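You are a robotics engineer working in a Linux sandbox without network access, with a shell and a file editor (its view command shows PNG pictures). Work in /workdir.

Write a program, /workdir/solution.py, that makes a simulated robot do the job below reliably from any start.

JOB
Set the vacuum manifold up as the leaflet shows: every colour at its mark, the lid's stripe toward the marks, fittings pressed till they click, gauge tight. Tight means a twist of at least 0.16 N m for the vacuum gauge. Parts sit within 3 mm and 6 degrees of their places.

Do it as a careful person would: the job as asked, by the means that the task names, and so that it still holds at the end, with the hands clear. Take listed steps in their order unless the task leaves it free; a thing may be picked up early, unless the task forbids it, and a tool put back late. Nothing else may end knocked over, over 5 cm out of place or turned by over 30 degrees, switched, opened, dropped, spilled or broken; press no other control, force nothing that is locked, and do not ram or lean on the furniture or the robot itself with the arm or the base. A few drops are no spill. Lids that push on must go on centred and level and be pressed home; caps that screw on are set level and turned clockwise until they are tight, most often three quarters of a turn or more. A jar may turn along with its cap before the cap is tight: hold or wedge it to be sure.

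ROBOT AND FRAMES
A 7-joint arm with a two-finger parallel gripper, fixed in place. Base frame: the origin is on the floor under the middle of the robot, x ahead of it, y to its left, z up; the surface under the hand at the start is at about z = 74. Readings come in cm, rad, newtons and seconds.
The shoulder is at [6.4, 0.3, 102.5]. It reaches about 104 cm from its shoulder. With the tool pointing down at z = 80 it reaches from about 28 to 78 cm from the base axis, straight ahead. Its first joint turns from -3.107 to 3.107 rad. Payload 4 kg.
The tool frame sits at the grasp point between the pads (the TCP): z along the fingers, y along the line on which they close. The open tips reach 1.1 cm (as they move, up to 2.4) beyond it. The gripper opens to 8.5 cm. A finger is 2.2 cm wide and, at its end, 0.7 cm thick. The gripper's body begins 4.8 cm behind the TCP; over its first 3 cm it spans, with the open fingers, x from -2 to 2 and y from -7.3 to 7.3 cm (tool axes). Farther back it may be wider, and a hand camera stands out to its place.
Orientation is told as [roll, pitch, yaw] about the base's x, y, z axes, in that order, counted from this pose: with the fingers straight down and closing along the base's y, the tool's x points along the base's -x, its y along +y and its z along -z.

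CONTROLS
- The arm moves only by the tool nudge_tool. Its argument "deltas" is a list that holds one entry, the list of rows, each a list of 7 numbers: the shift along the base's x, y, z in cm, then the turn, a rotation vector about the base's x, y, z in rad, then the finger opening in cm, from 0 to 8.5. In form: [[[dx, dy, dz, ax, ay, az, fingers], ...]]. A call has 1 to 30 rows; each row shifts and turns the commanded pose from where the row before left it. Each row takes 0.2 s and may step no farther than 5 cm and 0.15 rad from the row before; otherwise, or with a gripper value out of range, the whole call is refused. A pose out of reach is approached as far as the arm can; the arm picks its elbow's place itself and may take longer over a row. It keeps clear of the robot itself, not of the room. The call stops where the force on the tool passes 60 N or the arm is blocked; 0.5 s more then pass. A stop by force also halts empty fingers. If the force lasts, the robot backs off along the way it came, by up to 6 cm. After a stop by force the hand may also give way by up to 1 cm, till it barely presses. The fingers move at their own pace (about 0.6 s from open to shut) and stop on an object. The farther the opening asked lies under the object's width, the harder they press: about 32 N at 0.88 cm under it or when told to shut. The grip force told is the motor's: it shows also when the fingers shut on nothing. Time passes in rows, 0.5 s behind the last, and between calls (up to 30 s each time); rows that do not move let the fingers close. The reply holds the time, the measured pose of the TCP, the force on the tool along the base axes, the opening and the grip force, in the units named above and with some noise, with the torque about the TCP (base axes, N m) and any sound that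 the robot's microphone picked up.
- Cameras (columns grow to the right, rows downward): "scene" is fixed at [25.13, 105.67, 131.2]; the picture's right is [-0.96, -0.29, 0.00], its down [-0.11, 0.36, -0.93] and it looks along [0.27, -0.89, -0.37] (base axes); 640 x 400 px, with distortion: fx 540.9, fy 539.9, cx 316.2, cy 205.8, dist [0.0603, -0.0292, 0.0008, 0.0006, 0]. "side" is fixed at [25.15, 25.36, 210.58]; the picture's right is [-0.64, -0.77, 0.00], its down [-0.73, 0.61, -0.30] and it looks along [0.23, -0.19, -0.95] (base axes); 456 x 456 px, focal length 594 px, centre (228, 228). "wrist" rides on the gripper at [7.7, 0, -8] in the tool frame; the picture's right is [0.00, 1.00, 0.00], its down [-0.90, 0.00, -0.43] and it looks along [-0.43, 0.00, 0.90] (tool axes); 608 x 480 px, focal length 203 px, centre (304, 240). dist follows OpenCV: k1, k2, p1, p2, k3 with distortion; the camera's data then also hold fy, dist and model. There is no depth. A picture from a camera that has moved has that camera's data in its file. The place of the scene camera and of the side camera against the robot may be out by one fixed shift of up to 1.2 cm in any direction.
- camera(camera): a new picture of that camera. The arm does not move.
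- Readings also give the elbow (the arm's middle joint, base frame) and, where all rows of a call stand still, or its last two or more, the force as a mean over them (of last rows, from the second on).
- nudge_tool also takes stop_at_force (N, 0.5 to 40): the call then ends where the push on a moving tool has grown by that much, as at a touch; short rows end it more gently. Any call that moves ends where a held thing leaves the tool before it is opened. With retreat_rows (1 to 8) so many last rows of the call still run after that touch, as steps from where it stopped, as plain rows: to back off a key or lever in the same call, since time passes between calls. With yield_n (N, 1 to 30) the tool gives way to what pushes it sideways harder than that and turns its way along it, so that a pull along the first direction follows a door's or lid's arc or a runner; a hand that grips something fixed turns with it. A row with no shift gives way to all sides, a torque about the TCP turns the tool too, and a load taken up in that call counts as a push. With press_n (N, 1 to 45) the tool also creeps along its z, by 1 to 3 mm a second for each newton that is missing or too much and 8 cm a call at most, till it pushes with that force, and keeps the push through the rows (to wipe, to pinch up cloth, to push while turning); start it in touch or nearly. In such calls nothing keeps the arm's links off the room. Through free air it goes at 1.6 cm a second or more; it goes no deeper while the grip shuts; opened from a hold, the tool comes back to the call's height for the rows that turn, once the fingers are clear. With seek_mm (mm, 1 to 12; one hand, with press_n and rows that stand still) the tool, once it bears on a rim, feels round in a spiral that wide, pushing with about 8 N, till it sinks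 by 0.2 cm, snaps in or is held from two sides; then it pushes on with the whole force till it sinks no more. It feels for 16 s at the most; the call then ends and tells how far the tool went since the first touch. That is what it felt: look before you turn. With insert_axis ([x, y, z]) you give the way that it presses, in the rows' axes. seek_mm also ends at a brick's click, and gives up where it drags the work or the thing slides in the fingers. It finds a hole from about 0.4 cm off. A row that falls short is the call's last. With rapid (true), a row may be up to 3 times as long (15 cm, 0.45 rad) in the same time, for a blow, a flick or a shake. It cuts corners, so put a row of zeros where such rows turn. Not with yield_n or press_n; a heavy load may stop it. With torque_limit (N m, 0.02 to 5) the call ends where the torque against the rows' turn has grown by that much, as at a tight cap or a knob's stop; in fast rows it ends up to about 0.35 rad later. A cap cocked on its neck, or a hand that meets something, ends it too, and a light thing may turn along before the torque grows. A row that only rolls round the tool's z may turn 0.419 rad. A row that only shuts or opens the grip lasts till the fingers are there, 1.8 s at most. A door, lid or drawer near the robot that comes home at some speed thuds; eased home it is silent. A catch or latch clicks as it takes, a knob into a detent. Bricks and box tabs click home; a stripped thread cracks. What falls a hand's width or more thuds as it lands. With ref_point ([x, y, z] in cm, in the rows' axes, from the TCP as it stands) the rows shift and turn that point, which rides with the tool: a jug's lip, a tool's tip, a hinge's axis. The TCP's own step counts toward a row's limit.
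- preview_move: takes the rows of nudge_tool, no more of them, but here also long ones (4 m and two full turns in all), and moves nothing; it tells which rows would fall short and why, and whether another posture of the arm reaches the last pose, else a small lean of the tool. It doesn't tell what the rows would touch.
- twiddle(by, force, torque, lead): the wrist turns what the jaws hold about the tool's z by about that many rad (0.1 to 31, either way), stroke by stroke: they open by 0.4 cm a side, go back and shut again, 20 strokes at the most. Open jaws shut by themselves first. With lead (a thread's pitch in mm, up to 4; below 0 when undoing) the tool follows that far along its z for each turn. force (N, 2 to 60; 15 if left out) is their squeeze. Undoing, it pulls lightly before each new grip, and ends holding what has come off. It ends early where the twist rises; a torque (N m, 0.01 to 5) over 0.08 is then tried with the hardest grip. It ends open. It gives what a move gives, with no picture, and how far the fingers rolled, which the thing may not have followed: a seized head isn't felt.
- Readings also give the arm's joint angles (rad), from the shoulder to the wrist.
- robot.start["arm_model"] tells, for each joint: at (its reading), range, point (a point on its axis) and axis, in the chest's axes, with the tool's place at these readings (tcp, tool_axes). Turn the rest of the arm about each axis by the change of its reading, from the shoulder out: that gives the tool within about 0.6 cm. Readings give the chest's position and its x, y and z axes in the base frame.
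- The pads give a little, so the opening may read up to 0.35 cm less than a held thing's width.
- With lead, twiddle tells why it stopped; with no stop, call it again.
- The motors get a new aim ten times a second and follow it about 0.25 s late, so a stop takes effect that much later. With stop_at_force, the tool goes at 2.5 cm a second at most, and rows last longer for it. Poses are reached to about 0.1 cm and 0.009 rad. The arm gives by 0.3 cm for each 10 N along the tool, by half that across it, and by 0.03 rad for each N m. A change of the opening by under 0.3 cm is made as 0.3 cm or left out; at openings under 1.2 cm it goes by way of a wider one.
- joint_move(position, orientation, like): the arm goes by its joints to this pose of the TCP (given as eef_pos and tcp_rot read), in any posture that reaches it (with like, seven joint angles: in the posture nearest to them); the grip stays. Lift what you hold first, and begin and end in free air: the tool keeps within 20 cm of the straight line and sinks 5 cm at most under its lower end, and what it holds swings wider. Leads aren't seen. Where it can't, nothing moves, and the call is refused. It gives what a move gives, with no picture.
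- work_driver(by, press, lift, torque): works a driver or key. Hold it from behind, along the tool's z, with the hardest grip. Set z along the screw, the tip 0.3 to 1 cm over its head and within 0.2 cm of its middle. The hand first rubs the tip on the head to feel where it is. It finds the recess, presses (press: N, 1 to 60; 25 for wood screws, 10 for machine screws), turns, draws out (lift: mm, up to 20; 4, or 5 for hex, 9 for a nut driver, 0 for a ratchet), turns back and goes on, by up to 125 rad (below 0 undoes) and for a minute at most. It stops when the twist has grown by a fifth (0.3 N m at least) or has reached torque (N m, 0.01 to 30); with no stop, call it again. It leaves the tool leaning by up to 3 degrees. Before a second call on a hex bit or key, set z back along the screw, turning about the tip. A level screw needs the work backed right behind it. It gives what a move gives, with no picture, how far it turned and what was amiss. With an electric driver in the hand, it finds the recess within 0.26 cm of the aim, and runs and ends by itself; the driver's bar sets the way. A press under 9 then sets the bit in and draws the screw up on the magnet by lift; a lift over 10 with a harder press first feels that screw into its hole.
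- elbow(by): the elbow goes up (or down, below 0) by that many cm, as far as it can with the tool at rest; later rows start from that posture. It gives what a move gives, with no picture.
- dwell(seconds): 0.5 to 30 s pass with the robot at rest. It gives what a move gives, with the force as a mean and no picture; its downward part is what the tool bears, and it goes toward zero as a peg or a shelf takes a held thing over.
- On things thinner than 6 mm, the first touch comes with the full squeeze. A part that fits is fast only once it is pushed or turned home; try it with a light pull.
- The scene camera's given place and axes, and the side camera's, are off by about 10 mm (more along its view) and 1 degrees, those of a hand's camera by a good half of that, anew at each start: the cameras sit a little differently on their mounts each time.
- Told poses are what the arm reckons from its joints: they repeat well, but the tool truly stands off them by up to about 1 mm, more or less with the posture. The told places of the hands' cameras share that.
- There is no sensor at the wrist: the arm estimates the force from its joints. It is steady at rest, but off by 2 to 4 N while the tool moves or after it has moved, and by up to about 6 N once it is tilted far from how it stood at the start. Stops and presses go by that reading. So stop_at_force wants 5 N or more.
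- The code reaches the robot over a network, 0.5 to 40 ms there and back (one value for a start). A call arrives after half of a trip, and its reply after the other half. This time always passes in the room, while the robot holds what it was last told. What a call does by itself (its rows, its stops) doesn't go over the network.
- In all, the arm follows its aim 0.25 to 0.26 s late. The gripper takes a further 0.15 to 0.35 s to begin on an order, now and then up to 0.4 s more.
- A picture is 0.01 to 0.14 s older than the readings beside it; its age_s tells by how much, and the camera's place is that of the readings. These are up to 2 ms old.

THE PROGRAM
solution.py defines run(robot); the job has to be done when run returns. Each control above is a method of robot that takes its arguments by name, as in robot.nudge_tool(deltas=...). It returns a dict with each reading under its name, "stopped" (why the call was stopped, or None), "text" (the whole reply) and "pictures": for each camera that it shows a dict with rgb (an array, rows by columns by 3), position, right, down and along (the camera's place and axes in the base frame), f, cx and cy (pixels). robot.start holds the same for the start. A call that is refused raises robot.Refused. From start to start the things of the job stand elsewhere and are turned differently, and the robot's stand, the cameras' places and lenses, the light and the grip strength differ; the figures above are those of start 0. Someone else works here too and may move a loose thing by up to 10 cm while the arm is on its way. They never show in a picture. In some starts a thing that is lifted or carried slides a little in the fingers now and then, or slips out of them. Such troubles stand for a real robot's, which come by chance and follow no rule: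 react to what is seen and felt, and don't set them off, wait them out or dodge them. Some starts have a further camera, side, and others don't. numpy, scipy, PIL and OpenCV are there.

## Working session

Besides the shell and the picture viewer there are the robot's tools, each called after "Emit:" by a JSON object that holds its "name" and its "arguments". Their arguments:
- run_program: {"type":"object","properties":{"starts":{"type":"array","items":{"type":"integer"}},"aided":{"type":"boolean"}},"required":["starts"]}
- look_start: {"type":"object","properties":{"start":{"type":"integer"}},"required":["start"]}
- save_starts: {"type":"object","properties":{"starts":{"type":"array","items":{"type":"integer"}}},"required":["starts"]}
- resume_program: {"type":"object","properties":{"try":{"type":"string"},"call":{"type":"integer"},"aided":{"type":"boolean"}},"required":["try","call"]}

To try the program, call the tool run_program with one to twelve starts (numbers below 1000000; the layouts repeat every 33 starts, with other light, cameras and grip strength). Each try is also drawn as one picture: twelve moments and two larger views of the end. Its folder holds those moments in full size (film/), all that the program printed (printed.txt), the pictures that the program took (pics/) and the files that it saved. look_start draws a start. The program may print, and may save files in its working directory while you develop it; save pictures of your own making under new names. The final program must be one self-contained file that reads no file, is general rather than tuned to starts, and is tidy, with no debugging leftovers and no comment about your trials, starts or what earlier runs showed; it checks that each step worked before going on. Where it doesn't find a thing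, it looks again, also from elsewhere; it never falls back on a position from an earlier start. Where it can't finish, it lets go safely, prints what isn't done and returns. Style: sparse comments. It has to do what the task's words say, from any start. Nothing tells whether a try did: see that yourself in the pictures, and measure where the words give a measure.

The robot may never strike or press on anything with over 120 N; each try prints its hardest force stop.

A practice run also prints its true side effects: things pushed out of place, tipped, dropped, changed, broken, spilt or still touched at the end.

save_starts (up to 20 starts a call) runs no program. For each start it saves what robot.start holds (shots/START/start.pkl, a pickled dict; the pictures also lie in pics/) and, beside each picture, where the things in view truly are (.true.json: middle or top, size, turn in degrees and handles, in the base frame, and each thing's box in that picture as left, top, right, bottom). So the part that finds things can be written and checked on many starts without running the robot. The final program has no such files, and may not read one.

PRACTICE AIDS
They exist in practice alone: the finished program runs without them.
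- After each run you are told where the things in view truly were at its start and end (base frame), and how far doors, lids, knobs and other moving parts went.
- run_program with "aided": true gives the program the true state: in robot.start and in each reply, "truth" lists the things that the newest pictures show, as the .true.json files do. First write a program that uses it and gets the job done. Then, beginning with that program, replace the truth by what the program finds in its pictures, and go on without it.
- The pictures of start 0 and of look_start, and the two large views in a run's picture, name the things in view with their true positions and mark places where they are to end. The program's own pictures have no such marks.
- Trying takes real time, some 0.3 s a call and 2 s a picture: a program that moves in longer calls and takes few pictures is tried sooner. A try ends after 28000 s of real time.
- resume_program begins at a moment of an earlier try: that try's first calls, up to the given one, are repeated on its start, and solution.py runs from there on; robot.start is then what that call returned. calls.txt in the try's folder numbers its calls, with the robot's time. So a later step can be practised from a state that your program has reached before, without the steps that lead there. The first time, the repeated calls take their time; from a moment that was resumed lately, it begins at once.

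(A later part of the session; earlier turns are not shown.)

```bash
cd /workdir; cat src/a_head.py src/b_const.py src/e_arm.py
```

```text
"""Sets up the vacuum manifold: gauge, rack, tubes, lid, stopcocks and plug, filter columns."""
import re
from collections import Counter
from contextlib import suppress
from copy import copy
from functools import lru_cache, reduce
from itertools import combinations, islice, product

import cv2
import numpy as np
from scipy.optimize import least_squares
from scipy.spatial import ConvexHull
from scipy.spatial.distance import cdist
from scipy.spatial.transform import Rotation

PI = np.pi
X, Y, Z = np.eye(3)
DOWN = np.diag([-1.0, 1.0, -1.0])
deg = np.radians


def unit(v):
    v = np.asarray(v, float)
    return v / np.linalg.norm(v)


def turn(w):
    return cv2.Rodrigues(np.asarray(w, float))[0]


def rotvec(R):
    return Rotation.from_matrix(R).as_rotvec()


def wrap(a):
    return (a + PI) % (2 * PI) - PI


def heading(v):
    return np.arctan2(v[1], v[0])


def level(angle):
    return np.array([np.cos(angle), np.sin(angle), 0.0])


def between(a, b):
    return np.arccos(np.clip(unit(a) @ unit(b), -1, 1))


def align(a, b):
    """The shortest rotation that takes direction a to direction b."""
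    c = np.cross(a, b)
    n = np.linalg.norm(c)
    return turn(c / n * between(a, b)) if n > 1e-9 else np.eye(3)


class Pose:
    def __init__(self, p=(0, 0, 0), R=np.eye(3)):
        self.p, self.R = np.array(p, float), np.array(R, float)

    def __call__(self, points):
        return np.asarray(points, float) @ self.R.T + self.p

    def __mul__(self, other):
        return Pose(self(other.p), self.R @ other.R)

    def __add__(self, shift):
        return Pose(self.p + shift, self.R)

    def inv(self):
        return Pose(-self.p @ self.R, self.R.T)

    def moved(self, twist):
        """Shifted by twist[:3] and turned about its origin by twist[3:], both in the outer axes."""
        return Pose(self.p + twist[:3], turn(twist[3:]) @ self.R)

    def twist_to(self, other):
        return np.r_[other.p - self.p, rotvec(other.R @ self.R.T)]

    @property
    def yaw(self):
        return heading(self.R[:, 0])


def flat(p, yaw=0.0):
    return Pose(p, turn(Z * yaw))


# ---------------------------------------------------------------- the hand (tool frame, cm)

TABLE = 74.0
GIVE = 0.2  # floors count as this much lower, so that a finger may come nearer to them than to other things


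def ring(radius, z, x=0.0, y=0.0, n=20):
    a = np.arange(n) * 2 * PI / n
    radius *= 1 + (PI / n) ** 2 / 3
    return np.c_[x + radius * np.cos(a), y + radius * np.sin(a), np.full(n, z)]


def corners(lo, hi):
    return np.unique([[x, y, z] for x in (lo[0], hi[0]) for y in (lo[1], hi[1]) for z in (lo[2], hi[2])], axis=0)


def lattice(*axes):
    return np.stack(np.meshgrid(*axes, indexing="ij"), -1)


def finger_tip(opening):
    return np.sqrt(5.749 ** 2 - (opening / 2 - 0.57) ** 2) - 3.3


def finger_solids(opening):
    """Convex pieces that cover the fingers and the palm."""
    w, tip = opening / 2, finger_tip(opening)
    half = [corners((-1.1, w, tip - 3.75), (1.1, w + 0.7, tip)),
            corners((-0.75, w + 0.7, tip - 3.75), (0.75, w + 1.33, tip - 0.55)),
            np.r_[corners((-1.4, w + 0.2, tip - 4.9), (1.4, w + 1.6, tip - 3.6)), corners((-1.4, w + 2.0, tip - 5.7), (1.4, w + 3.1, tip - 4.5))],
            np.r_[corners((-1.95, w + 0.1, tip - 5.0), (1.95, w + 1.4, tip - 3.85)), corners((-1.95, 0.7, -8.3), (1.95, 1.9, -7.2))],
            np.r_[corners((-1.2, w + 1.9, tip - 5.7), (1.2, w + 3.2, tip - 4.5)), corners((-1.2, 3.0, -9.0), (1.2, w / 2 + 5.2, -7.0))]]
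    palm = np.r_[corners((-1.9, -1.9, -4.8), (1.9, 1.9, -4.8)), corners((-3.2, -4.0, -9), (3.2, 4.0, -7.8))]
    return half + [solid * (1, -1, 1) for solid in half] + [palm]


WRIST_SOLIDS = [np.r_[ring(4.0, -8.5, n=12), ring(4.6, -15, n=12), ring(4.6, -35, n=12)],
                corners((6.0, -2.2, -11.5), (10.2, 2.2, -7.0)), corners((3, -1.5, -13), (9, 1.5, -10)),
                corners((3, -4.8, -17.5), (8.3, 4.8, -13.7)), corners((-5.7, -2, -14.2), (-3, 2, -10.8))]


def skin(solid, spacing):
    """Points spread over the surface of a convex solid."""
    points = []
    for a, b, c in solid[ConvexHull(solid).simplices]:
        n = int(max(np.linalg.norm(b - a), np.linalg.norm(c - a), np.linalg.norm(c - b)) / spacing * 2) + 1
        i, j = np.nonzero(np.add.outer(np.arange(n + 1), np.arange(n + 1)) <= n)
        points.append(a + np.outer(i / n, b - a) + np.outer(j / n, c - a))
    points = np.concatenate([solid] + points)
    return np.r_[solid, points[np.unique(np.round(points / spacing), axis=0, return_index=True)[1]]]


@lru_cache(None)
def hand_points(opening):
    """Points on the finger ends, and points on the rest of the hand."""
    solids = finger_solids(opening)
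    ends = [solids[k] for k in (0, 1, 5, 6)]
    rest = [solids[k] for k in (2, 3, 4, 7, 8, 9, 10)] + WRIST_SOLIDS
    return np.concatenate([skin(s, 0.4) for s in ends]), np.concatenate([skin(s, 1.0 if s[:, 2].min() > -12 else 1.8) for s in rest])


class Box:
    def __init__(self, pose, lo, hi):
        self.pose, self.half = pose * Pose(np.add(lo, hi) / 2), np.abs(np.subtract(hi, lo)) / 2
        reach = np.abs(self.pose.R) @ self.half
        self.lo, self.hi = self.pose.p - reach, self.pose.p + reach

    def outside(self, local):
        return np.abs(local) - self.half

    def distance(self, points):
        d = self.outside((points - self.pose.p) @ self.pose.R)
        return np.sqrt(np.maximum(d, 0) ** 2 @ np.ones(d.shape[-1])) + np.minimum(reduce(np.maximum, d.T).T, 0)

    def hides(self, points, eye):
        o = (eye - self.pose.p) @ self.pose.R
        d = (points - eye) @ self.pose.R + 1e-9
        a, b = (-self.half - o) / d, (self.half - o) / d
        near, far = reduce(np.maximum, np.minimum(a, b).T).T, reduce(np.minimum, np.maximum(a, b).T).T
        return (near < far) & (near < 0.985) & (far > 0)


class Rod(Box):
    def __init__(self, pose, z0, z1, radius):
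        super().__init__(pose, (-radius, -radius, z0), (radius, radius, z1))

    def outside(self, local):
        return np.stack([np.hypot(local[..., 0], local[..., 1]), np.abs(local[..., 2])], -1) - self.half[1:]


class Obstacles:
    def __init__(self, solids, floor=TABLE - GIVE):
        self.solids, self.floor = solids, floor
        self.lo, self.hi = (np.reshape([getattr(s, end) for s in solids], (-1, 3)) for end in ("lo", "hi"))

    def gap(self, points, cap=1.5):
        """How far the points keep from the table and the solids, up to the cap."""
        gap = min(cap, points[:, 2].min() - self.floor)
        for k in np.nonzero(((self.lo < points.max(0) + cap) & (self.hi > points.min(0) - cap)).all(1))[0]:
            near = points[points[:, 2] < self.hi[k, 2] + cap]
            near = near[((near > self.lo[k] - cap) & (near < self.hi[k] + cap)).all(1)]
            if len(near):
                gap = min(gap, self.solids[k].distance(near).min())
        return gap

    def hand_gap(self, pose, opening, cap=1.5):
        ends, rest = hand_points(round(opening, 1))
        return min(self.gap(pose(ends), cap), self.gap(pose(rest), cap + 0.25) - 0.25)


# ---------------------------------------------------------------- the arm

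SHOULDER = np.array([6.0, 0.0, 102.49])
UPPER, FORE, HAND = 42.08, 31.44, 30.95
Q_HIGH = np.array([3.054, 2.199, 3.054, 2.53, 3.054, 2.042, 3.054])
Q_LOW = np.array([-3.054, -2.199, -3.054, 0.035, -3.054, -2.042, -3.054])
OPEN, REACH = 8.5, 88.0


def axis_turns(angles, i, j):
    M = np.tile(np.eye(3), (len(angles), 1, 1))
    M[:, i, i], M[:, j, j], M[:, j, i], M[:, i, j] = np.cos(angles), np.cos(angles), np.sin(angles), -np.sin(angles)
    return M


def wrist(pose):
    return pose.p - HAND * pose.R[:, 2] - SHOULDER


def postures(pose, swivel=np.linspace(-0.9, 0.9, 19)):
    """Joint angles that reach a tool pose, for each elbow swivel and both wrist branches."""
    d = np.linalg.norm(wrist(pose))
    if not 25 < d < UPPER + FORE - 0.6:
        return np.zeros((0, 7)), np.zeros(0)
    u = wrist(pose) / d
    along = (UPPER ** 2 - FORE ** 2 + d * d) / (2 * d)
    up = unit(Z - u[2] * u)
    elbow = along * u + np.sqrt(UPPER ** 2 - along ** 2) * (np.outer(np.cos(swivel), up) + np.outer(np.sin(swivel), np.cross(u, up)))
    q1, q2 = np.arctan2(elbow[:, 1], elbow[:, 0]), np.arccos(elbow[:, 2] / UPPER)
    A = axis_turns(q1, 0, 1) @ axis_turns(q2, 2, 0)
    fore = np.einsum("nji,nj->ni", A, (d * u - elbow) / FORE)
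    q3, q4 = np.arctan2(-fore[:, 1], fore[:, 0]), np.arccos(np.clip(fore[:, 2], -1, 1))
    M = (A @ axis_turns(-q3, 0, 1) @ axis_turns(q4, 2, 0)).transpose(0, 2, 1) @ (pose.R * [-1, -1, 1])
    q5, q6, q7 = -np.arctan2(M[:, 1, 2], M[:, 0, 2]), np.arccos(np.clip(M[:, 2, 2], -1, 1)), -np.arctan2(M[:, 2, 1], -M[:, 2, 0])
    return np.r_[np.c_[q1, q2, q3, q4, q5, q6, q7], np.c_[q1, q2, q3, q4, wrap(q5 + PI), -q6, wrap(q7 + PI)]], np.r_[swivel, swivel]


def room(q):
    return np.minimum(q - Q_LOW, Q_HIGH - q).min(-1)


def forward(q):
    """The tool's pose and the Jacobian at these joint angles."""
    R, p, axes, points = np.eye(3), SHOULDER, [], []
    for axis, length, angle in zip((Z, Y, -Z, Y, -Z, Y, -Z), (0, 0, UPPER, 0, FORE, 0, HAND), q):
        axes.append(R @ axis), points.append(p)
        R = R @ turn(axis * angle)
        p = p + length * R[:, 2]
    return Pose(p, R * [-1, -1, 1]), np.r_[np.cross(axes, p - np.array(points)).T / 30, np.transpose(axes)]


def sample(poses, step=2.5, swing=0.13):
    out = []
    for a, b in zip(poses, poses[1:]):
        twist = a.twist_to(b)
        n = int(max(np.linalg.norm(twist[:3]) / step, np.linalg.norm(twist[3:]) / swing)) + 1
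        out += [a.moved(twist * (k + 1) / n) for k in range(n)]
    return out


def track(q, poses):
    """The joint angles that the arm ends with after following the poses, or None if it cannot follow them."""
    least = min(0.06, room(q) - 0.02)
    for goal in sample([forward(q)[0], *poses]) + [poses[-1]]:
        pose, J = forward(q)
        step = J.T @ np.linalg.solve(J @ J.T + 1e-6 * np.eye(6), pose.twist_to(goal) / (30, 30, 30, 1, 1, 1))
        q = q + step
        if room(q) < least or q[3] < 0.2 or np.abs(step).max() > 0.45:
            return None
    return q


def aimed(spin=0.0, lean=0.0, toward=0.0):
    """Fingers down with the camera toward the heading `spin`, then leant so that they point toward the heading `toward`."""
    return turn(level(toward - PI / 2) * lean) @ turn(Z * (spin + PI)) @ DOWN


class Arm:
    """The robot's moves. `pose` is the measured pose of the tool and `aim` the commanded one."""

    def __init__(self, robot):
        self.robot, self.grip, self.clicked = robot, OPEN, False
        self.read(robot.start)

    def read(self, reply, aim=None):
        self.reply, self.stopped = reply, reply["stopped"]
        self.pose = Pose(reply["eef_pos"], Rotation.from_euler("xyz", reply["tcp_rot"]).as_matrix() @ DOWN)
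        self.q, self.opening, self.force = np.array(reply["joint angles"]), reply["opening"], np.array(reply["force"])
        for sound in re.findall("snap|click|pop", str(reply.get("heard"))):
            self.clicked = sound != "pop"
        log("  HEARD", reply["heard"]) if "heard" in reply else 0  #DBG
        self.aim = self.pose if aim is None or self.stopped else aim
        return not self.stopped

    def send(self, poses, **options):
        for i in range(0, len(poses), 30):
            part = poses[i:i + 30]
            rows = [[*map(float, a.twist_to(b)), self.grip] for a, b in zip([self.aim] + part, part)]
            if not self.read(self.robot.nudge_tool(deltas=[rows], **options), None if "press_n" in options else part[-1]):
                return False
        return True

    def move(self, *poses, step=4.0, swing=0.14, grip=None, **options):
        if grip is not None:
            self.grip = float(np.clip(grip, 0, OPEN))
        rows = []
        for before, a, b in zip((self.aim, self.aim) + poses, (self.aim,) + poses, poses):
            corner = (a.p - before.p) @ (b.p - a.p) < 0.9 * np.linalg.norm(a.p - before.p) * np.linalg.norm(b.p - a.p)
            rows += rows[-1:] * int(corner) + sample([a, b], step, swing)
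        return self.send(rows, **options)

    def stay(self, rows=1, grip=None, **options):
        if grip is not None:
            self.grip = float(np.clip(grip, 0, OPEN))
        return self.send([self.aim] * rows, **options)

    def exact(self, goal):
        """The pose to command so that the measured one becomes the goal."""
        return goal.moved(self.pose.twist_to(self.aim))

    def jump(self, pose, q):
        angles = Rotation.from_matrix(pose.R @ DOWN).as_euler("xyz")
        try:
            return self.read(self.robot.joint_move(position=pose.p.tolist(), orientation=angles.tolist(), like=q.tolist()), pose)
        except self.robot.Refused:
            return False


def reachable(pose):
    q = postures(pose, np.array([-0.5, 0, 0.5]))[0]
    return len(q) > 0 and room(q).max() > 0.12


def drawn_in(pose):
    """The pose, shifted toward the base as far as it takes to be well in reach."""
    x, y, z = wrist(pose)
    return pose + np.array([x, y, 0]) * min(0, np.sqrt(max(71.5 ** 2 - z * z, 0)) / np.hypot(x, y) - 1)


def routes(start, goal, gap):
    """Ways from one pose to another along which gap(pose) stays safe, the shortest first."""
    tight = [(end.p, gap(end) - 0.1) for end in (start, goal)]

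    def safe(pose):
        return gap(pose) > min([1.2] + [least + 0.25 * max(0, np.linalg.norm((pose.p - p)[:2]) - 1) for p, least in tight])

    w = rotvec(goal.R @ start.R.T)
    turns = [[start.R, goal.R]]
    if np.linalg.norm(w) > 0.5:
        spin = 2 * np.arctan2(w[2] * np.tan(np.linalg.norm(w) / 2), np.linalg.norm(w))
        lean = rotvec(turn(-Z * spin) @ goal.R @ start.R.T)
        for whole in (spin, spin - 2 * PI * np.sign(spin)):
            turns.append([turn(Z * whole * t) @ turn(lean * t) @ start.R for t in np.linspace(0, 1, 7)])
        upright = [align(end.R[:, 2], -Z) @ end.R for end in (start, goal)]
        spin = rotvec(upright[1] @ upright[0].T)[2]
        for whole in (spin, spin - 2 * PI * np.sign(spin)):
            turns.append([start.R] + [turn(Z * whole * t) @ upright[0] for t in np.linspace(0, 1, 4)] + [goal.R])
    for rotations in turns:
        ways = []
        for rise in (None, 0, 3, 6, 10, 15):
            ends = [start.p, goal.p] if rise is None else [np.r_[e.p[:2], max(start.p[2], goal.p[2]) + rise] for e in (start, goal)]
            way = [Pose(ends[0] + (ends[1] - ends[0]) * k / (len(rotations) - 1), R) for k, R in enumerate(rotations)]
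            ways.append([drawn_in(pose) for pose in way if min(np.abs(end.twist_to(pose)).max() for end in (start, goal)) > 1e-6] + [goal])
        yield (way for way in ways if all(map(safe, sample([start, *way], 2.0))))


def plans(q, start, goal, gap, then=()):
    """Clear ways that the arm can follow, each with the joint angles at its end and after the poses `then`."""
    ends = []
    for ways in routes(start, goal, gap):
        for way in islice(ways, 1):
            end = track(q, way)
            if end is not None and then:
                end = track(end, list(then))
            if end is not None and all(np.abs(end - other).max() > 0.5 for other in ends):
                ends.append(end)
                yield way, end
```

```bash
cd /workdir; cat src/d_models.py
```

```text
# ---------------------------------------------------------------- the things (cm; round parts: origin at the tip, z to the top)

ORDER = ["red", "yellow", "green", "dark", "blue", "purple"]
COLOURS = [c for c in ORDER if c != "dark"]
PLACES = (np.arange(6) - 2.5) * 3.3
MARK_Y, MARK_Z, RIM_Z, GAUGE_PORT = -4.5, 0.82, 10.2, np.array([16.0, 0.0, 7.1])
LIP, LID_TOP, PORT_TOP, LUER = 0.6, 1.87, 2.67, 0.78
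TANK_FLOOR, RACK_TOP, TAB_TOP, TRAY_TOP = 1.35, 2.6, 7.88, 1.05
SIGHT_ANGLES = np.linspace(0, PI, 37)


def patch(x, y, z, half_x, half_y, kind, **more):
    return Shape(corners((x - half_x, y - half_y, z), (x + half_x, y + half_y, z)), kind, normal=Z, **more)


def hole(radius, x, y, z, on):
    return Shape(ring(radius, z, x, y), "darker", normal=Z, on=on)


def grid(x0, x1, y0, y1):
    return np.array([(x, y) for x in np.arange(x0, x1 + 0.01, 0.5) for y in np.arange(y0, y1 + 0.01, 0.5)])


def border(x0, x1, y0, y1):
    return np.r_[grid(x0, x0, y0, y1), grid(x1, x1, y0, y1), grid(x0, x1, y0, y0), grid(x0, x1, y1, y1)]


def samples(colour, *drums, ends=()):
    """Points on and beside drums (kind, z0, z1, radius), x toward the eye, with the surface that is wanted (+) or not wanted (-) there.
    Each has a weight for every angle between the axis and the eye."""
    rows = [(kind, sign, point, face) for kind, sign, radius, z, face in ends for point in ring(radius, z, n=6)]
    for kind, z0, z1, r in drums:
        for z in np.linspace(z0 + 0.2, z1 - 0.2, 3 if r > 0.3 else 1):
            own = 1.0 if kind == colour else 0.6
            for side in (-1, 1) if kind != "any" else ():
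                rows += [(kind, own, (0.8 * r, side * 0.6 * r, z), 0), (kind, -own * 0.7, (0, side * (r + 0.3), z), 0)]
            rows += [(colour, -1.0, (r, 0, z), 0)] * (kind != colour)
    rows += [(colour, -1.0, (0, 0, z), 0) for z in (drums[0][1] - 0.5, drums[-1][2] + 0.5)]
    kinds, signs, points, faces = (np.array(column) for column in zip(*rows))
    sin, cos = np.sin(SIGHT_ANGLES), np.cos(SIGHT_ANGLES)
    weights = np.c_[np.hypot(sin, 0.1), ramp(cos, 0.1, 0.5), ramp(-cos, 0.1, 0.5)][:, faces] * np.abs(signs)
    x, y, z = np.moveaxis(points + np.arange(0.15, 8, 0.1)[:, None, None, None] * np.c_[sin, 0 * sin, cos][:, None], -1, 0)
    for _, z0, z1, r in drums:
        weights *= ~((z > z0) & (z < z1) & (np.hypot(x, y) < 0.97 * r)).any(0)
    return [(kind, signs[kinds == kind] > 0, points[kinds == kind], weights[:, kinds == kind]) for kind in np.unique(kinds)]


MARKS = [patch(x, MARK_Y, MARK_Z, 1.04, 0.74, c) for x, c in zip(PLACES, ORDER)]
BAR_HOLES = (np.arange(5) - 2) * 4.2
BARS = [(0.0, 1.2, 2.27), (8.0, 1.55, 4.45), (16.0, 1.55, 3.95)]
HOLDERS = [(-8.5, 6.0, 1.27, 2.25, 0.27), (-8.2, -3.0, 2.06, 2.46, 0.5)]


class Grip:
    """A way to take a thing: the tool's pose in the thing's frame, the width between the pads, how deep they reach, and a cost."""

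    def __init__(self, end, along, closing, width, contact, cost, rough=False):
        self.pose = Pose(end - finger_tip(width) * along, np.c_[np.cross(closing, along), closing, along])
        self.width, self.contact, self.cost, self.rough = width, contact, cost, rough


def round_grips(thing, lows, high, frame=Pose()):
    """Grips whose pads touch a round thing's sides from the height `low` upward."""
    up = (thing.pose * frame).R[2]
    standing = abs(up[2]) > 0.9
    rolls = [(a, 0) for a in range(0, 360, 15)] if standing else [(np.degrees(heading(up)) + a, abs(a) / 30) for a in (0, -15, 15, -30, 30)]
    grips = []
    for (roll, roll_cost), slant, (rank, low) in product(rolls, deg([0.01, 8, 16, 25, 35, 45, 53, 60, 68, 78, 89]), enumerate(lows)):
        out, sin, cos = level(deg(roll)), np.sin(slant), np.cos(slant)
        along, across = -cos * Z - sin * out, sin * Z - cos * out
        if along @ up > -0.35:
            continue
        best = max(0.8, (1.1 + min(high - low, 1.5) / 2 * sin) * cos)
        for depth in [best] + [d for d in (thing.radius - 0.13, thing.radius - 0.26) if d < best and not standing]:
            corner = low + min(depth * sin / cos, (2.2 - depth * cos) / sin)
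            touch = min(corner + depth * cos / sin, high) - low
            cost = roll_cost + 0.15 * rank + 2 * max(0, 0.5 - depth) + max(0, 1 - touch) + slant + 0.5 * max(0, 0.6 + along @ up)
            for side in (1, -1) if touch > 0.72 else ():
                end = corner * Z - depth * out - 1.1 * across
                closing = frame.R @ np.cross(along, across) * side
                grips.append(Grip(frame(end), frame.R @ along, closing, thing.width, touch if standing else depth, cost + 0.5 * sin * (side < 0)))
    ledges = thing.ledges()

    def clear(grip):
        x, y, z = grip.pose.inv()(ledges).T
        return not np.any((abs(x) < 1.12) & (abs(y) > grip.width / 2 + 0.05) & (z < finger_tip(grip.width) + 0.02))

    return [grip for grip in grips if clear(grip)]


def rough_grips(thing):
    """Grips from above that straddle a lying thing in any direction; it may turn as the fingers shut."""
    body, grips = thing.body, []
    core = thing.pose(np.outer(np.linspace(0, thing.length, 21), Z))
    long = thing.length > 2 * thing.radius + 3
    anchors = core[[10, 6, 14, 17]] if long else [thing.pose(Z * (thing.length / 2 + 0.25))]
    for spin, lean, (rank, anchor), aside in product(deg(np.arange(0, 360, 7.5)), deg([0, 7, 14]), enumerate(anchors), (0, -0.4, 0.4, -0.75, 0.75)):
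        frame = Pose(anchor, aimed(heading(thing.pose.R[:, 2]) + spin, lean, heading(anchor - SHOULDER))) * Pose(aside * X)
        (x, y, _), (core_x, _, core_z) = frame.inv()(body).T, frame.inv()(core).T
        askew, within = abs(np.sin(2 * spin)), abs(core_x) < 1.0
        if long and not (within.all() or abs(np.sin(spin)) < 0.45 and abs(aside) < 0.1) or rank and within.all():
            continue
        lo, hi = y[abs(x) < 1.25].min(), y[abs(x) < 1.25].max()
        for depth in (thing.radius - 0.13, 0.35):
            end = frame((0, (lo + hi) / 2, core_z[within].max() + min(depth, 0.8)))
            cost = 2.5 + askew + abs(aside) + 2 * lean + 0.2 * rank + 2 * max(0, 0.5 - depth)
            grips.append(Grip(thing.pose.inv()(end), *(frame.R.T @ thing.pose.R)[[2, 1]], hi - lo, 0.8, cost, rough=True))
    return grips


def flat_grips(normal, width, top, points, own=()):
    """Grips on two flat faces, with the pads' ends a little below the points."""
    grips = []
    for point, lean, side in product(points, deg(np.arange(-63, 64, 7)), (1, -1)):
        along = turn(normal * lean) @ -Z
        end = np.array(point) + along * (1.1 - 1.1 * abs(np.sin(lean))) / np.cos(lean)
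        grips.append(Grip(end, along, normal * side, width, top - point[2] + 1.1, abs(lean) + 0.15 * abs(point[0]) + 0.2 * (point[2] - points[0][2])))
    return [grip for grip in grips if not own or Obstacles(own, -99).hand_gap(grip.pose, width + 1) > 0.3]


class Thing:
    """Something on the table: its picture model, its solid body, and how it can rest."""

    length, radius, pivot, keys = 0.0, 0.0, (0, 0, 0), ()
    colour, spin, least, sure, pitches, facing = None, 1e-4, 0.33, 0.2, (90, 0, -20, 20), 180
    slope = 0.0  # of the axis, when it lies on a level floor

    def __init__(self, name):
        self.name, self.pose, self.merit, self.seat, self.done = name, None, 0.0, None, False
        self.last = None  # where it was before it went missing

    def rides_on(self, other):
        return self is other or self.done and self.seat.parent.rides_on(other)

    def stays(self, pose):
        return bool(self.pose) and np.linalg.norm(pose(self.pivot) - self.centre) < 1

    def laid(self, pose, floor):
        """The nearest pose in which a round thing lies on a level floor."""
        axis = unit(level(heading(pose.R[:, 2])) + self.slope * Z)
        middle = np.r_[pose(self.pivot)[:2], floor + self.radius + 3 * self.slope]
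        return Pose(middle, align(pose.R[:, 2], axis) @ pose.R) * Pose(-np.array(self.pivot))

    def solids(self, pose):
        return [Rod(pose, 0, 0.8, 0.2), Rod(pose, 0.8, self.length, self.radius)]

    def opaque(self, pose):
        return self.solids(pose)

    @lru_cache(None)
    def hull(self):
        return np.concatenate([skin(shape.points, 1.0) for shape in self.model if shape.normal is None])

    def ledges(self):
        """Points that stand out from the grip zone and must stay out from between the pads."""
        return np.zeros((0, 3))

    def grips(self):
        """Ways to take a round thing across its axis, with the hand toward its top."""
        return round_grips(self, self.lows, self.high)

    def top_grips(self):
        return [grip for grip in self.grips() if grip.pose.R[2, 2] < -0.999]

    def spare_grips(self):
        """Further ways to take it, good enough to lay it elsewhere."""
        lows = [self.length - self.high + 0.2] + list(np.arange(self.length - self.high + 1, self.length - 2.5, 1.2))
        over = Pose((0, 0, self.length), DOWN)
        rough = rough_grips(self) if abs(self.pose.R[2, 2]) < 0.8 else []
        return round_grips(self, lows, self.length - 0.9, over) + self.grips() + [grip for grip in rough if grip.width < OPEN - 0.3]

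    @property
    def body(self):
        return self.pose(self.hull())

    @property
    def centre(self):
        return self.pose(self.pivot)

    @property
    def upright(self):
        return self.pose.R[2, 2] > 0.93


class Stopcock(Thing):
    length, radius, pivot, spin = 3.2, 0.61, (0, 0, 1.55), 0.3
    width, lows, high = 1.15, (2.32,), 3.2
    least, sure, pitches = 0.45, 0.35, (90, -90, 0, -30, 30, 62)
    slots = [(BARS[0][0], y, 1.5) for y in BAR_HOLES]

    def __init__(self, colour):
        super().__init__(colour + " stopcock")
        self.colour, self.keys = colour, [(colour, self.pivot)]
        self.model = [drum("pale", 0, 0.8, 0.2), drum(colour, 0.8, 2.25, 0.6), drum("pale", 2.25, 3.18, 0.575),
                      Shape(corners((0.5, -0.12, 0.87), (1.19, 0.12, 2.27)), colour), hole(0.23, 0, 0, 3.18, on=2)]
        self.samples = samples(colour, ("pale", 0.2, 0.8, 0.2), (colour, 0.8, 2.25, 0.6), ("pale", 2.25, 3.2, 0.57),
                               ends=[("pale", 0.25, 0.42, 3.2, 1), ("pale", -0.15, 0.03, 3.2, 1)])

    def solids(self, pose):
        return super().solids(pose) + [Box(pose, (0, -0.1, 0.9), (1.2, 0.1, 2.25))]

    def ledges(self):
        return lattice([0.8, 1.17], [0], [0.95, 1.4, 1.85, 2.25]).reshape(-1, 3)


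class Column(Thing):
    length, radius, pivot, least = 7.0, 0.76, (0, 0, 4.5), 0.42
    slope, pitches = 0.037, (90, 72, 0, -20, 20)
    width, lows, high = 1.5, (3.4, 4.2, 2.6, 4.9, 1.8), 6.8
    slots = [(BARS[1][0], y, 1.4) for y in BAR_HOLES]

    def __init__(self, colour):
        super().__init__(colour + " column")
        self.colour, self.keys = colour, [(colour, (0, 0, 5.6))]
        tip = Shape(np.r_[ring(0.09, 0.02), ring(0.18, 0.18), ring(0.19, 0.8)], "pale")
        self.model = [tip, drum("pale", 0.8, 1.24, 0.32, 0.73), drum("pale", 1.24, 4.46, 0.74), drum(colour, 4.46, 6.6, 0.755), drum(colour, 6.8, 7.0, 0.95),
                      Shape(ring(0.77, 7.0), "lighter", normal=Z, on=4)]
        self.samples = samples(colour, ("pale", 0.2, 0.8, 0.2), ("pale", 1.2, 3.2, 0.74), ("any", 3.2, 4.4, 0.74), (colour, 4.5, 6.9, 0.75),
                               ends=[(colour, 0.5, 0.8, 7.0, 1)])

    def solids(self, pose):
        return super().solids(pose) + [Rod(pose, 6.75, 7.0, 0.95)]

    def ledges(self):
        return ring(0.95, 6.8)

    def top_grips(self):
        return [Grip(5.4 * Z, -Z, level(a), 1.9, 1.5, 0.0) for a in deg(np.arange(0, 360, 15))]

    def grips(self):
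        return self.top_grips() if self.upright else super().grips()


class Tube(Thing):
    length, radius, pivot, least = 7.6, 0.78, (0, 0, 5.5), 0.28
    width, lows, high = 1.56, (5.7, 6.45, 4.7), 7.6
    slots = [(BARS[2][0], y, 1.4) for y in BAR_HOLES]

    def __init__(self, colour):
        super().__init__(colour + " tube")
        self.colour, self.keys = colour, [(colour, (0, 0, 6.2))]
        self.model = [drum("any", 0.3, 5.08, 0.77, weight=0.3), drum(colour, 5.08, 7.37, 0.78), drum("any", 7.37, 7.6, 0.77, weight=0.5)]
        self.samples = samples(colour, ("any", 2.5, 4.7, 0.77), (colour, 5.08, 7.37, 0.78))

    def solids(self, pose):
        return [Rod(pose, 0, self.length, self.radius)]


class Plug(Thing):
    length, radius, pivot, colour, least = 2.4, 0.6, (0, 0, 1.6), "dark", 0.45
    width, lows, high = 1.2, (1.35, 1.6), 2.4
    slots = [(*HOLDERS[0][:2], 1.45)]
    keys, pitches, samples = [("dark", pivot)], Stopcock.pitches, samples("dark", ("dark", 0.2, 0.8, 0.2), ("dark", 0.8, 2.4, 0.6))
    model = [drum("dark", 0, 0.8, 0.2), drum("dark", 0.8, 2.4, 0.6)]


class Gauge(Thing):
    length, radius, pivot, least = 3.9, 2.05, (0, 0, 2.85), 0.42
    width, lows, high = 4.15, (2.0, 2.6), 3.9
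    slots = [(*HOLDERS[1][:2], 1.3)]
    keys, pitches = [("pale", (0, 0, 3.9)), ("brass", (0, 0, 0.9)), ("dark", pivot)], (90, -90, -65, -40, 0, 42)
    model = [drum("dark", 1.8, 3.9, 2.02), Shape(ring(1.84, 3.9), "lighter", normal=Z, on=0), drum("brass", 0, 1.8, 0.39, 0.5, weight=0.7)]
    samples = samples("dark", ("dark", 1.8, 3.9, 2.02), ends=[("pale", 2, 1.3, 3.9, 1), ("pale", -1.5, 2.2, 3.8, 1), ("dark", 1, 1.5, 1.8, 2), ("brass", 1, 0.2, 0.3, 2)])

    def solids(self, pose):
        return [Rod(pose, 0, 1.8, 0.45), Rod(pose, 1.8, self.length, self.radius)]


class Rack(Thing):
    pivot, spin, least = (0, 0, 1.5), 0.2, 0.25
    model = [Shape(corners((-10.48, -2.22, 0), (10.48, 2.22, RACK_TOP)), "dark", weight=0.5),
             Shape(corners((-0.27, -1.16, RACK_TOP), (0.27, 1.16, TAB_TOP)), "darker", on=0, weight=0.5)] + [hole(0.87, x, 0, RACK_TOP, on=0) for x in PLACES]
    probes = [("dark", 3.3, 0.5, grid(-10, 10, -1.5, 1.5)), ("dark", 3.3, 0.7, np.c_[PLACES, np.zeros(6)]), ("dark", 3.3, -1, border(-12.5, 12.5, -4.5, 4.5)),
              ("pale", 3.3, -1, grid(-10, 10, -1.5, 1.5)), ("table", 3.3, -1, grid(-10, 10, -1.5, 1.5))]
    floor = 0.7

    def solids(self, pose):
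        return [Box(pose, (-10.52, -2.25, 0), (10.52, 2.25, RACK_TOP)), Box(pose, (-0.3, -1.16, 0), (0.3, 1.16, TAB_TOP))]

    def grips(self):
        return flat_grips(X, 0.65, TAB_TOP, [(0, 0, TAB_TOP - depth) for depth in (1.5, 0.55)])

    def spare_grips(self):
        return self.grips() + flat_grips(Y, 4.5, RACK_TOP, [(x, 0, 1.55) for x in (-8, -5.5, -3, 3, 5.5, 8)], self.solids(Pose())[1:])


class Lid(Thing):
    pivot, spin, least, sure = (0, 0, LID_TOP), 0.1, 0.5, 0.33
    model = [patch(0, 0, LID_TOP, 11.1, 2.88, "pale"), patch(0, -2.195, LID_TOP, 9.88, 0.275, "orange", on=0)] + [hole(0.22, x, 0, PORT_TOP, on=0) for x in PLACES]
    probes = [("orange", 2.9, 2, grid(-9.5, 9.5, -2.2, -2.2)), ("pale", 2.9, 1, grid(-10.5, 10.5, -1, 2)), ("pale", 2.9, -1, border(-12.5, 12.5, -4.5, 4.5))]
    floor = TRAY_TOP

    def hull(self):
        return skin(corners((-11.2, -2.9, 0), (11.2, 2.9, PORT_TOP)), 1.0)

    def solids(self, pose):
        return [Box(pose, (-11.2, -2.9, 0), (11.2, 2.9, LID_TOP))] + [Rod(pose * Pose((x, 0, 0)), 0, PORT_TOP, 0.6) for x in PLACES]

    def dressed(self, riders):
        """The picture model of the stripe, the open ports and the parts that sit on the lid."""
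        poses = {t: self.pose.inv() * t.pose for t in riders}
        model = [Shape(s.points, s.kind, Z) for s in self.model[1:] if all(np.hypot(*(s.centre - pose.p)[:2]) > 1 for pose in poses.values())]
        for thing, pose in poses.items():
            model += [Shape(pose(s.points), s.kind, s.normal, None if s.on is None else s.on + len(model) - 1, 0.4) for s in thing.model[1:]]
        return model

    def grips(self):
        return flat_grips(Y, 5.8, LID_TOP, [(x, 0, 1.85) for x in (0, -2.5, 2.5, -5, 5)])

    spare_grips = grips


class PartsTray(Thing):
    model = [Shape(corners((-4.95, -11.5, 0), (20, 11.5, 1.0)), "darker")] + [patch(x, 0, z, w, 10.56, "lighter", on=0) for x, w, z in BARS]
    model += [hole(r, x, y, z, on=0) for (x, w, z), r in zip(BARS, (0.23, 0.8)) for y in BAR_HOLES]
    probes = [("pale", z, 0.7, grid(x - 1, x + 1, -10, 10)) for x, w, z in BARS]
    probes += [("grey", 1, 0.4, grid(x - 1, x + 1, -10, 10)) for x in (-3, 4, 12)] + [("table", 0.5, 1, border(-6.5, 21.5, -13, 13))]
    floor = 0.0

    def solids(self, pose):
        return [Box(pose, (-5, -11.5, 0), (20, 11.5, TRAY_TOP - GIVE))] + self.opaque(pose)

    def opaque(self, pose):
        return [Box(pose, (x - w, -10.6, 0), (x + w, 10.6, z)) for x, w, z in BARS]


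class LidTray(Thing):
    model = [Shape(corners((-13.52, -12.52, 0), (13.52, 12.52, 1.0)), "darker")]
    model += [s for x, y, w, z, r in HOLDERS for s in (patch(x, y, z, w, w, "lighter", on=0), hole(r, x, y, z, on=0))]
    probes = [("grey", 1, 1, border(-12.5, 12.5, -11.5, 11.5)), ("table", 0.5, 1, border(-15, 15, -14, 14)),
              ("table", 0.5, -3, grid(-13, 13, -12, 12))]
    probes += [("pale", z, 0.2, grid(x - w + 0.3, x + w - 0.3, y - w + 0.3, y + w - 0.3)) for x, y, w, z, r in HOLDERS]
    floor = 0.0

    def solids(self, pose):
        return [Box(pose, (-13.55, -12.55, 0), (13.55, 12.55, TRAY_TOP - GIVE))] + self.opaque(pose)

    def opaque(self, pose):
        return [Box(pose, (x - w, y - w, 0), (x + w, y + w, z)) for x, y, w, z, r in HOLDERS]


class Leaflet(Thing):
    model, floor, facing = None, 0.0, 45
    probes = [("pale", 0.5, 1, grid(0.5, 8, -20, 20)), ("table", 0, 1, grid(-3, -0.5, -22, 22)), ("table", 0, -1, grid(0.5, 8, -20, 20)),
              ("table", 0, 0.3, np.r_[grid(0, 1.5, -25, -22), grid(0, 1.5, 22, 25)])]

    def solids(self, pose):
        return [Box(pose * Pose(R=turn(Y * deg(22))), (-0.5, -23, -1), (14, 23, 32))]


class Tank(Thing):
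    model = [patch(3.185, -0.325, 0.8, 15.385, 5.385, "lighter", weight=0.2), patch(16.0, 0, 5.9, 1.95, 1.95, "dark"), hole(0.44, *GAUGE_PORT, on=1)]
    model += [Shape(mark.points, mark.kind, Z, on=0) for mark in MARKS]

    def solids(self, pose):
        walls = [Box(pose, (-11.2, s * 2.4, 0), (11.2, s * 2.9, RIM_Z)) for s in (-1, 1)]
        walls += [Box(pose, (s * 10.7, -2.9, 0), (s * 11.2, 2.9, RIM_Z)) for s in (-1, 1)]
        return walls + self.opaque(pose) + [Box(pose, (11.2, -2, 0), (18, 5, 5.9))]

    def opaque(self, pose):
        return [Box(pose, (14, -2, 0), (18, 2, 5.9)), Box(pose, (15.1, -0.9, 0), (16.9, 0.9, 7.1)), Box(pose, (-12.5, -5.9, 0), (18.6, 5.2, MARK_Z))]
```

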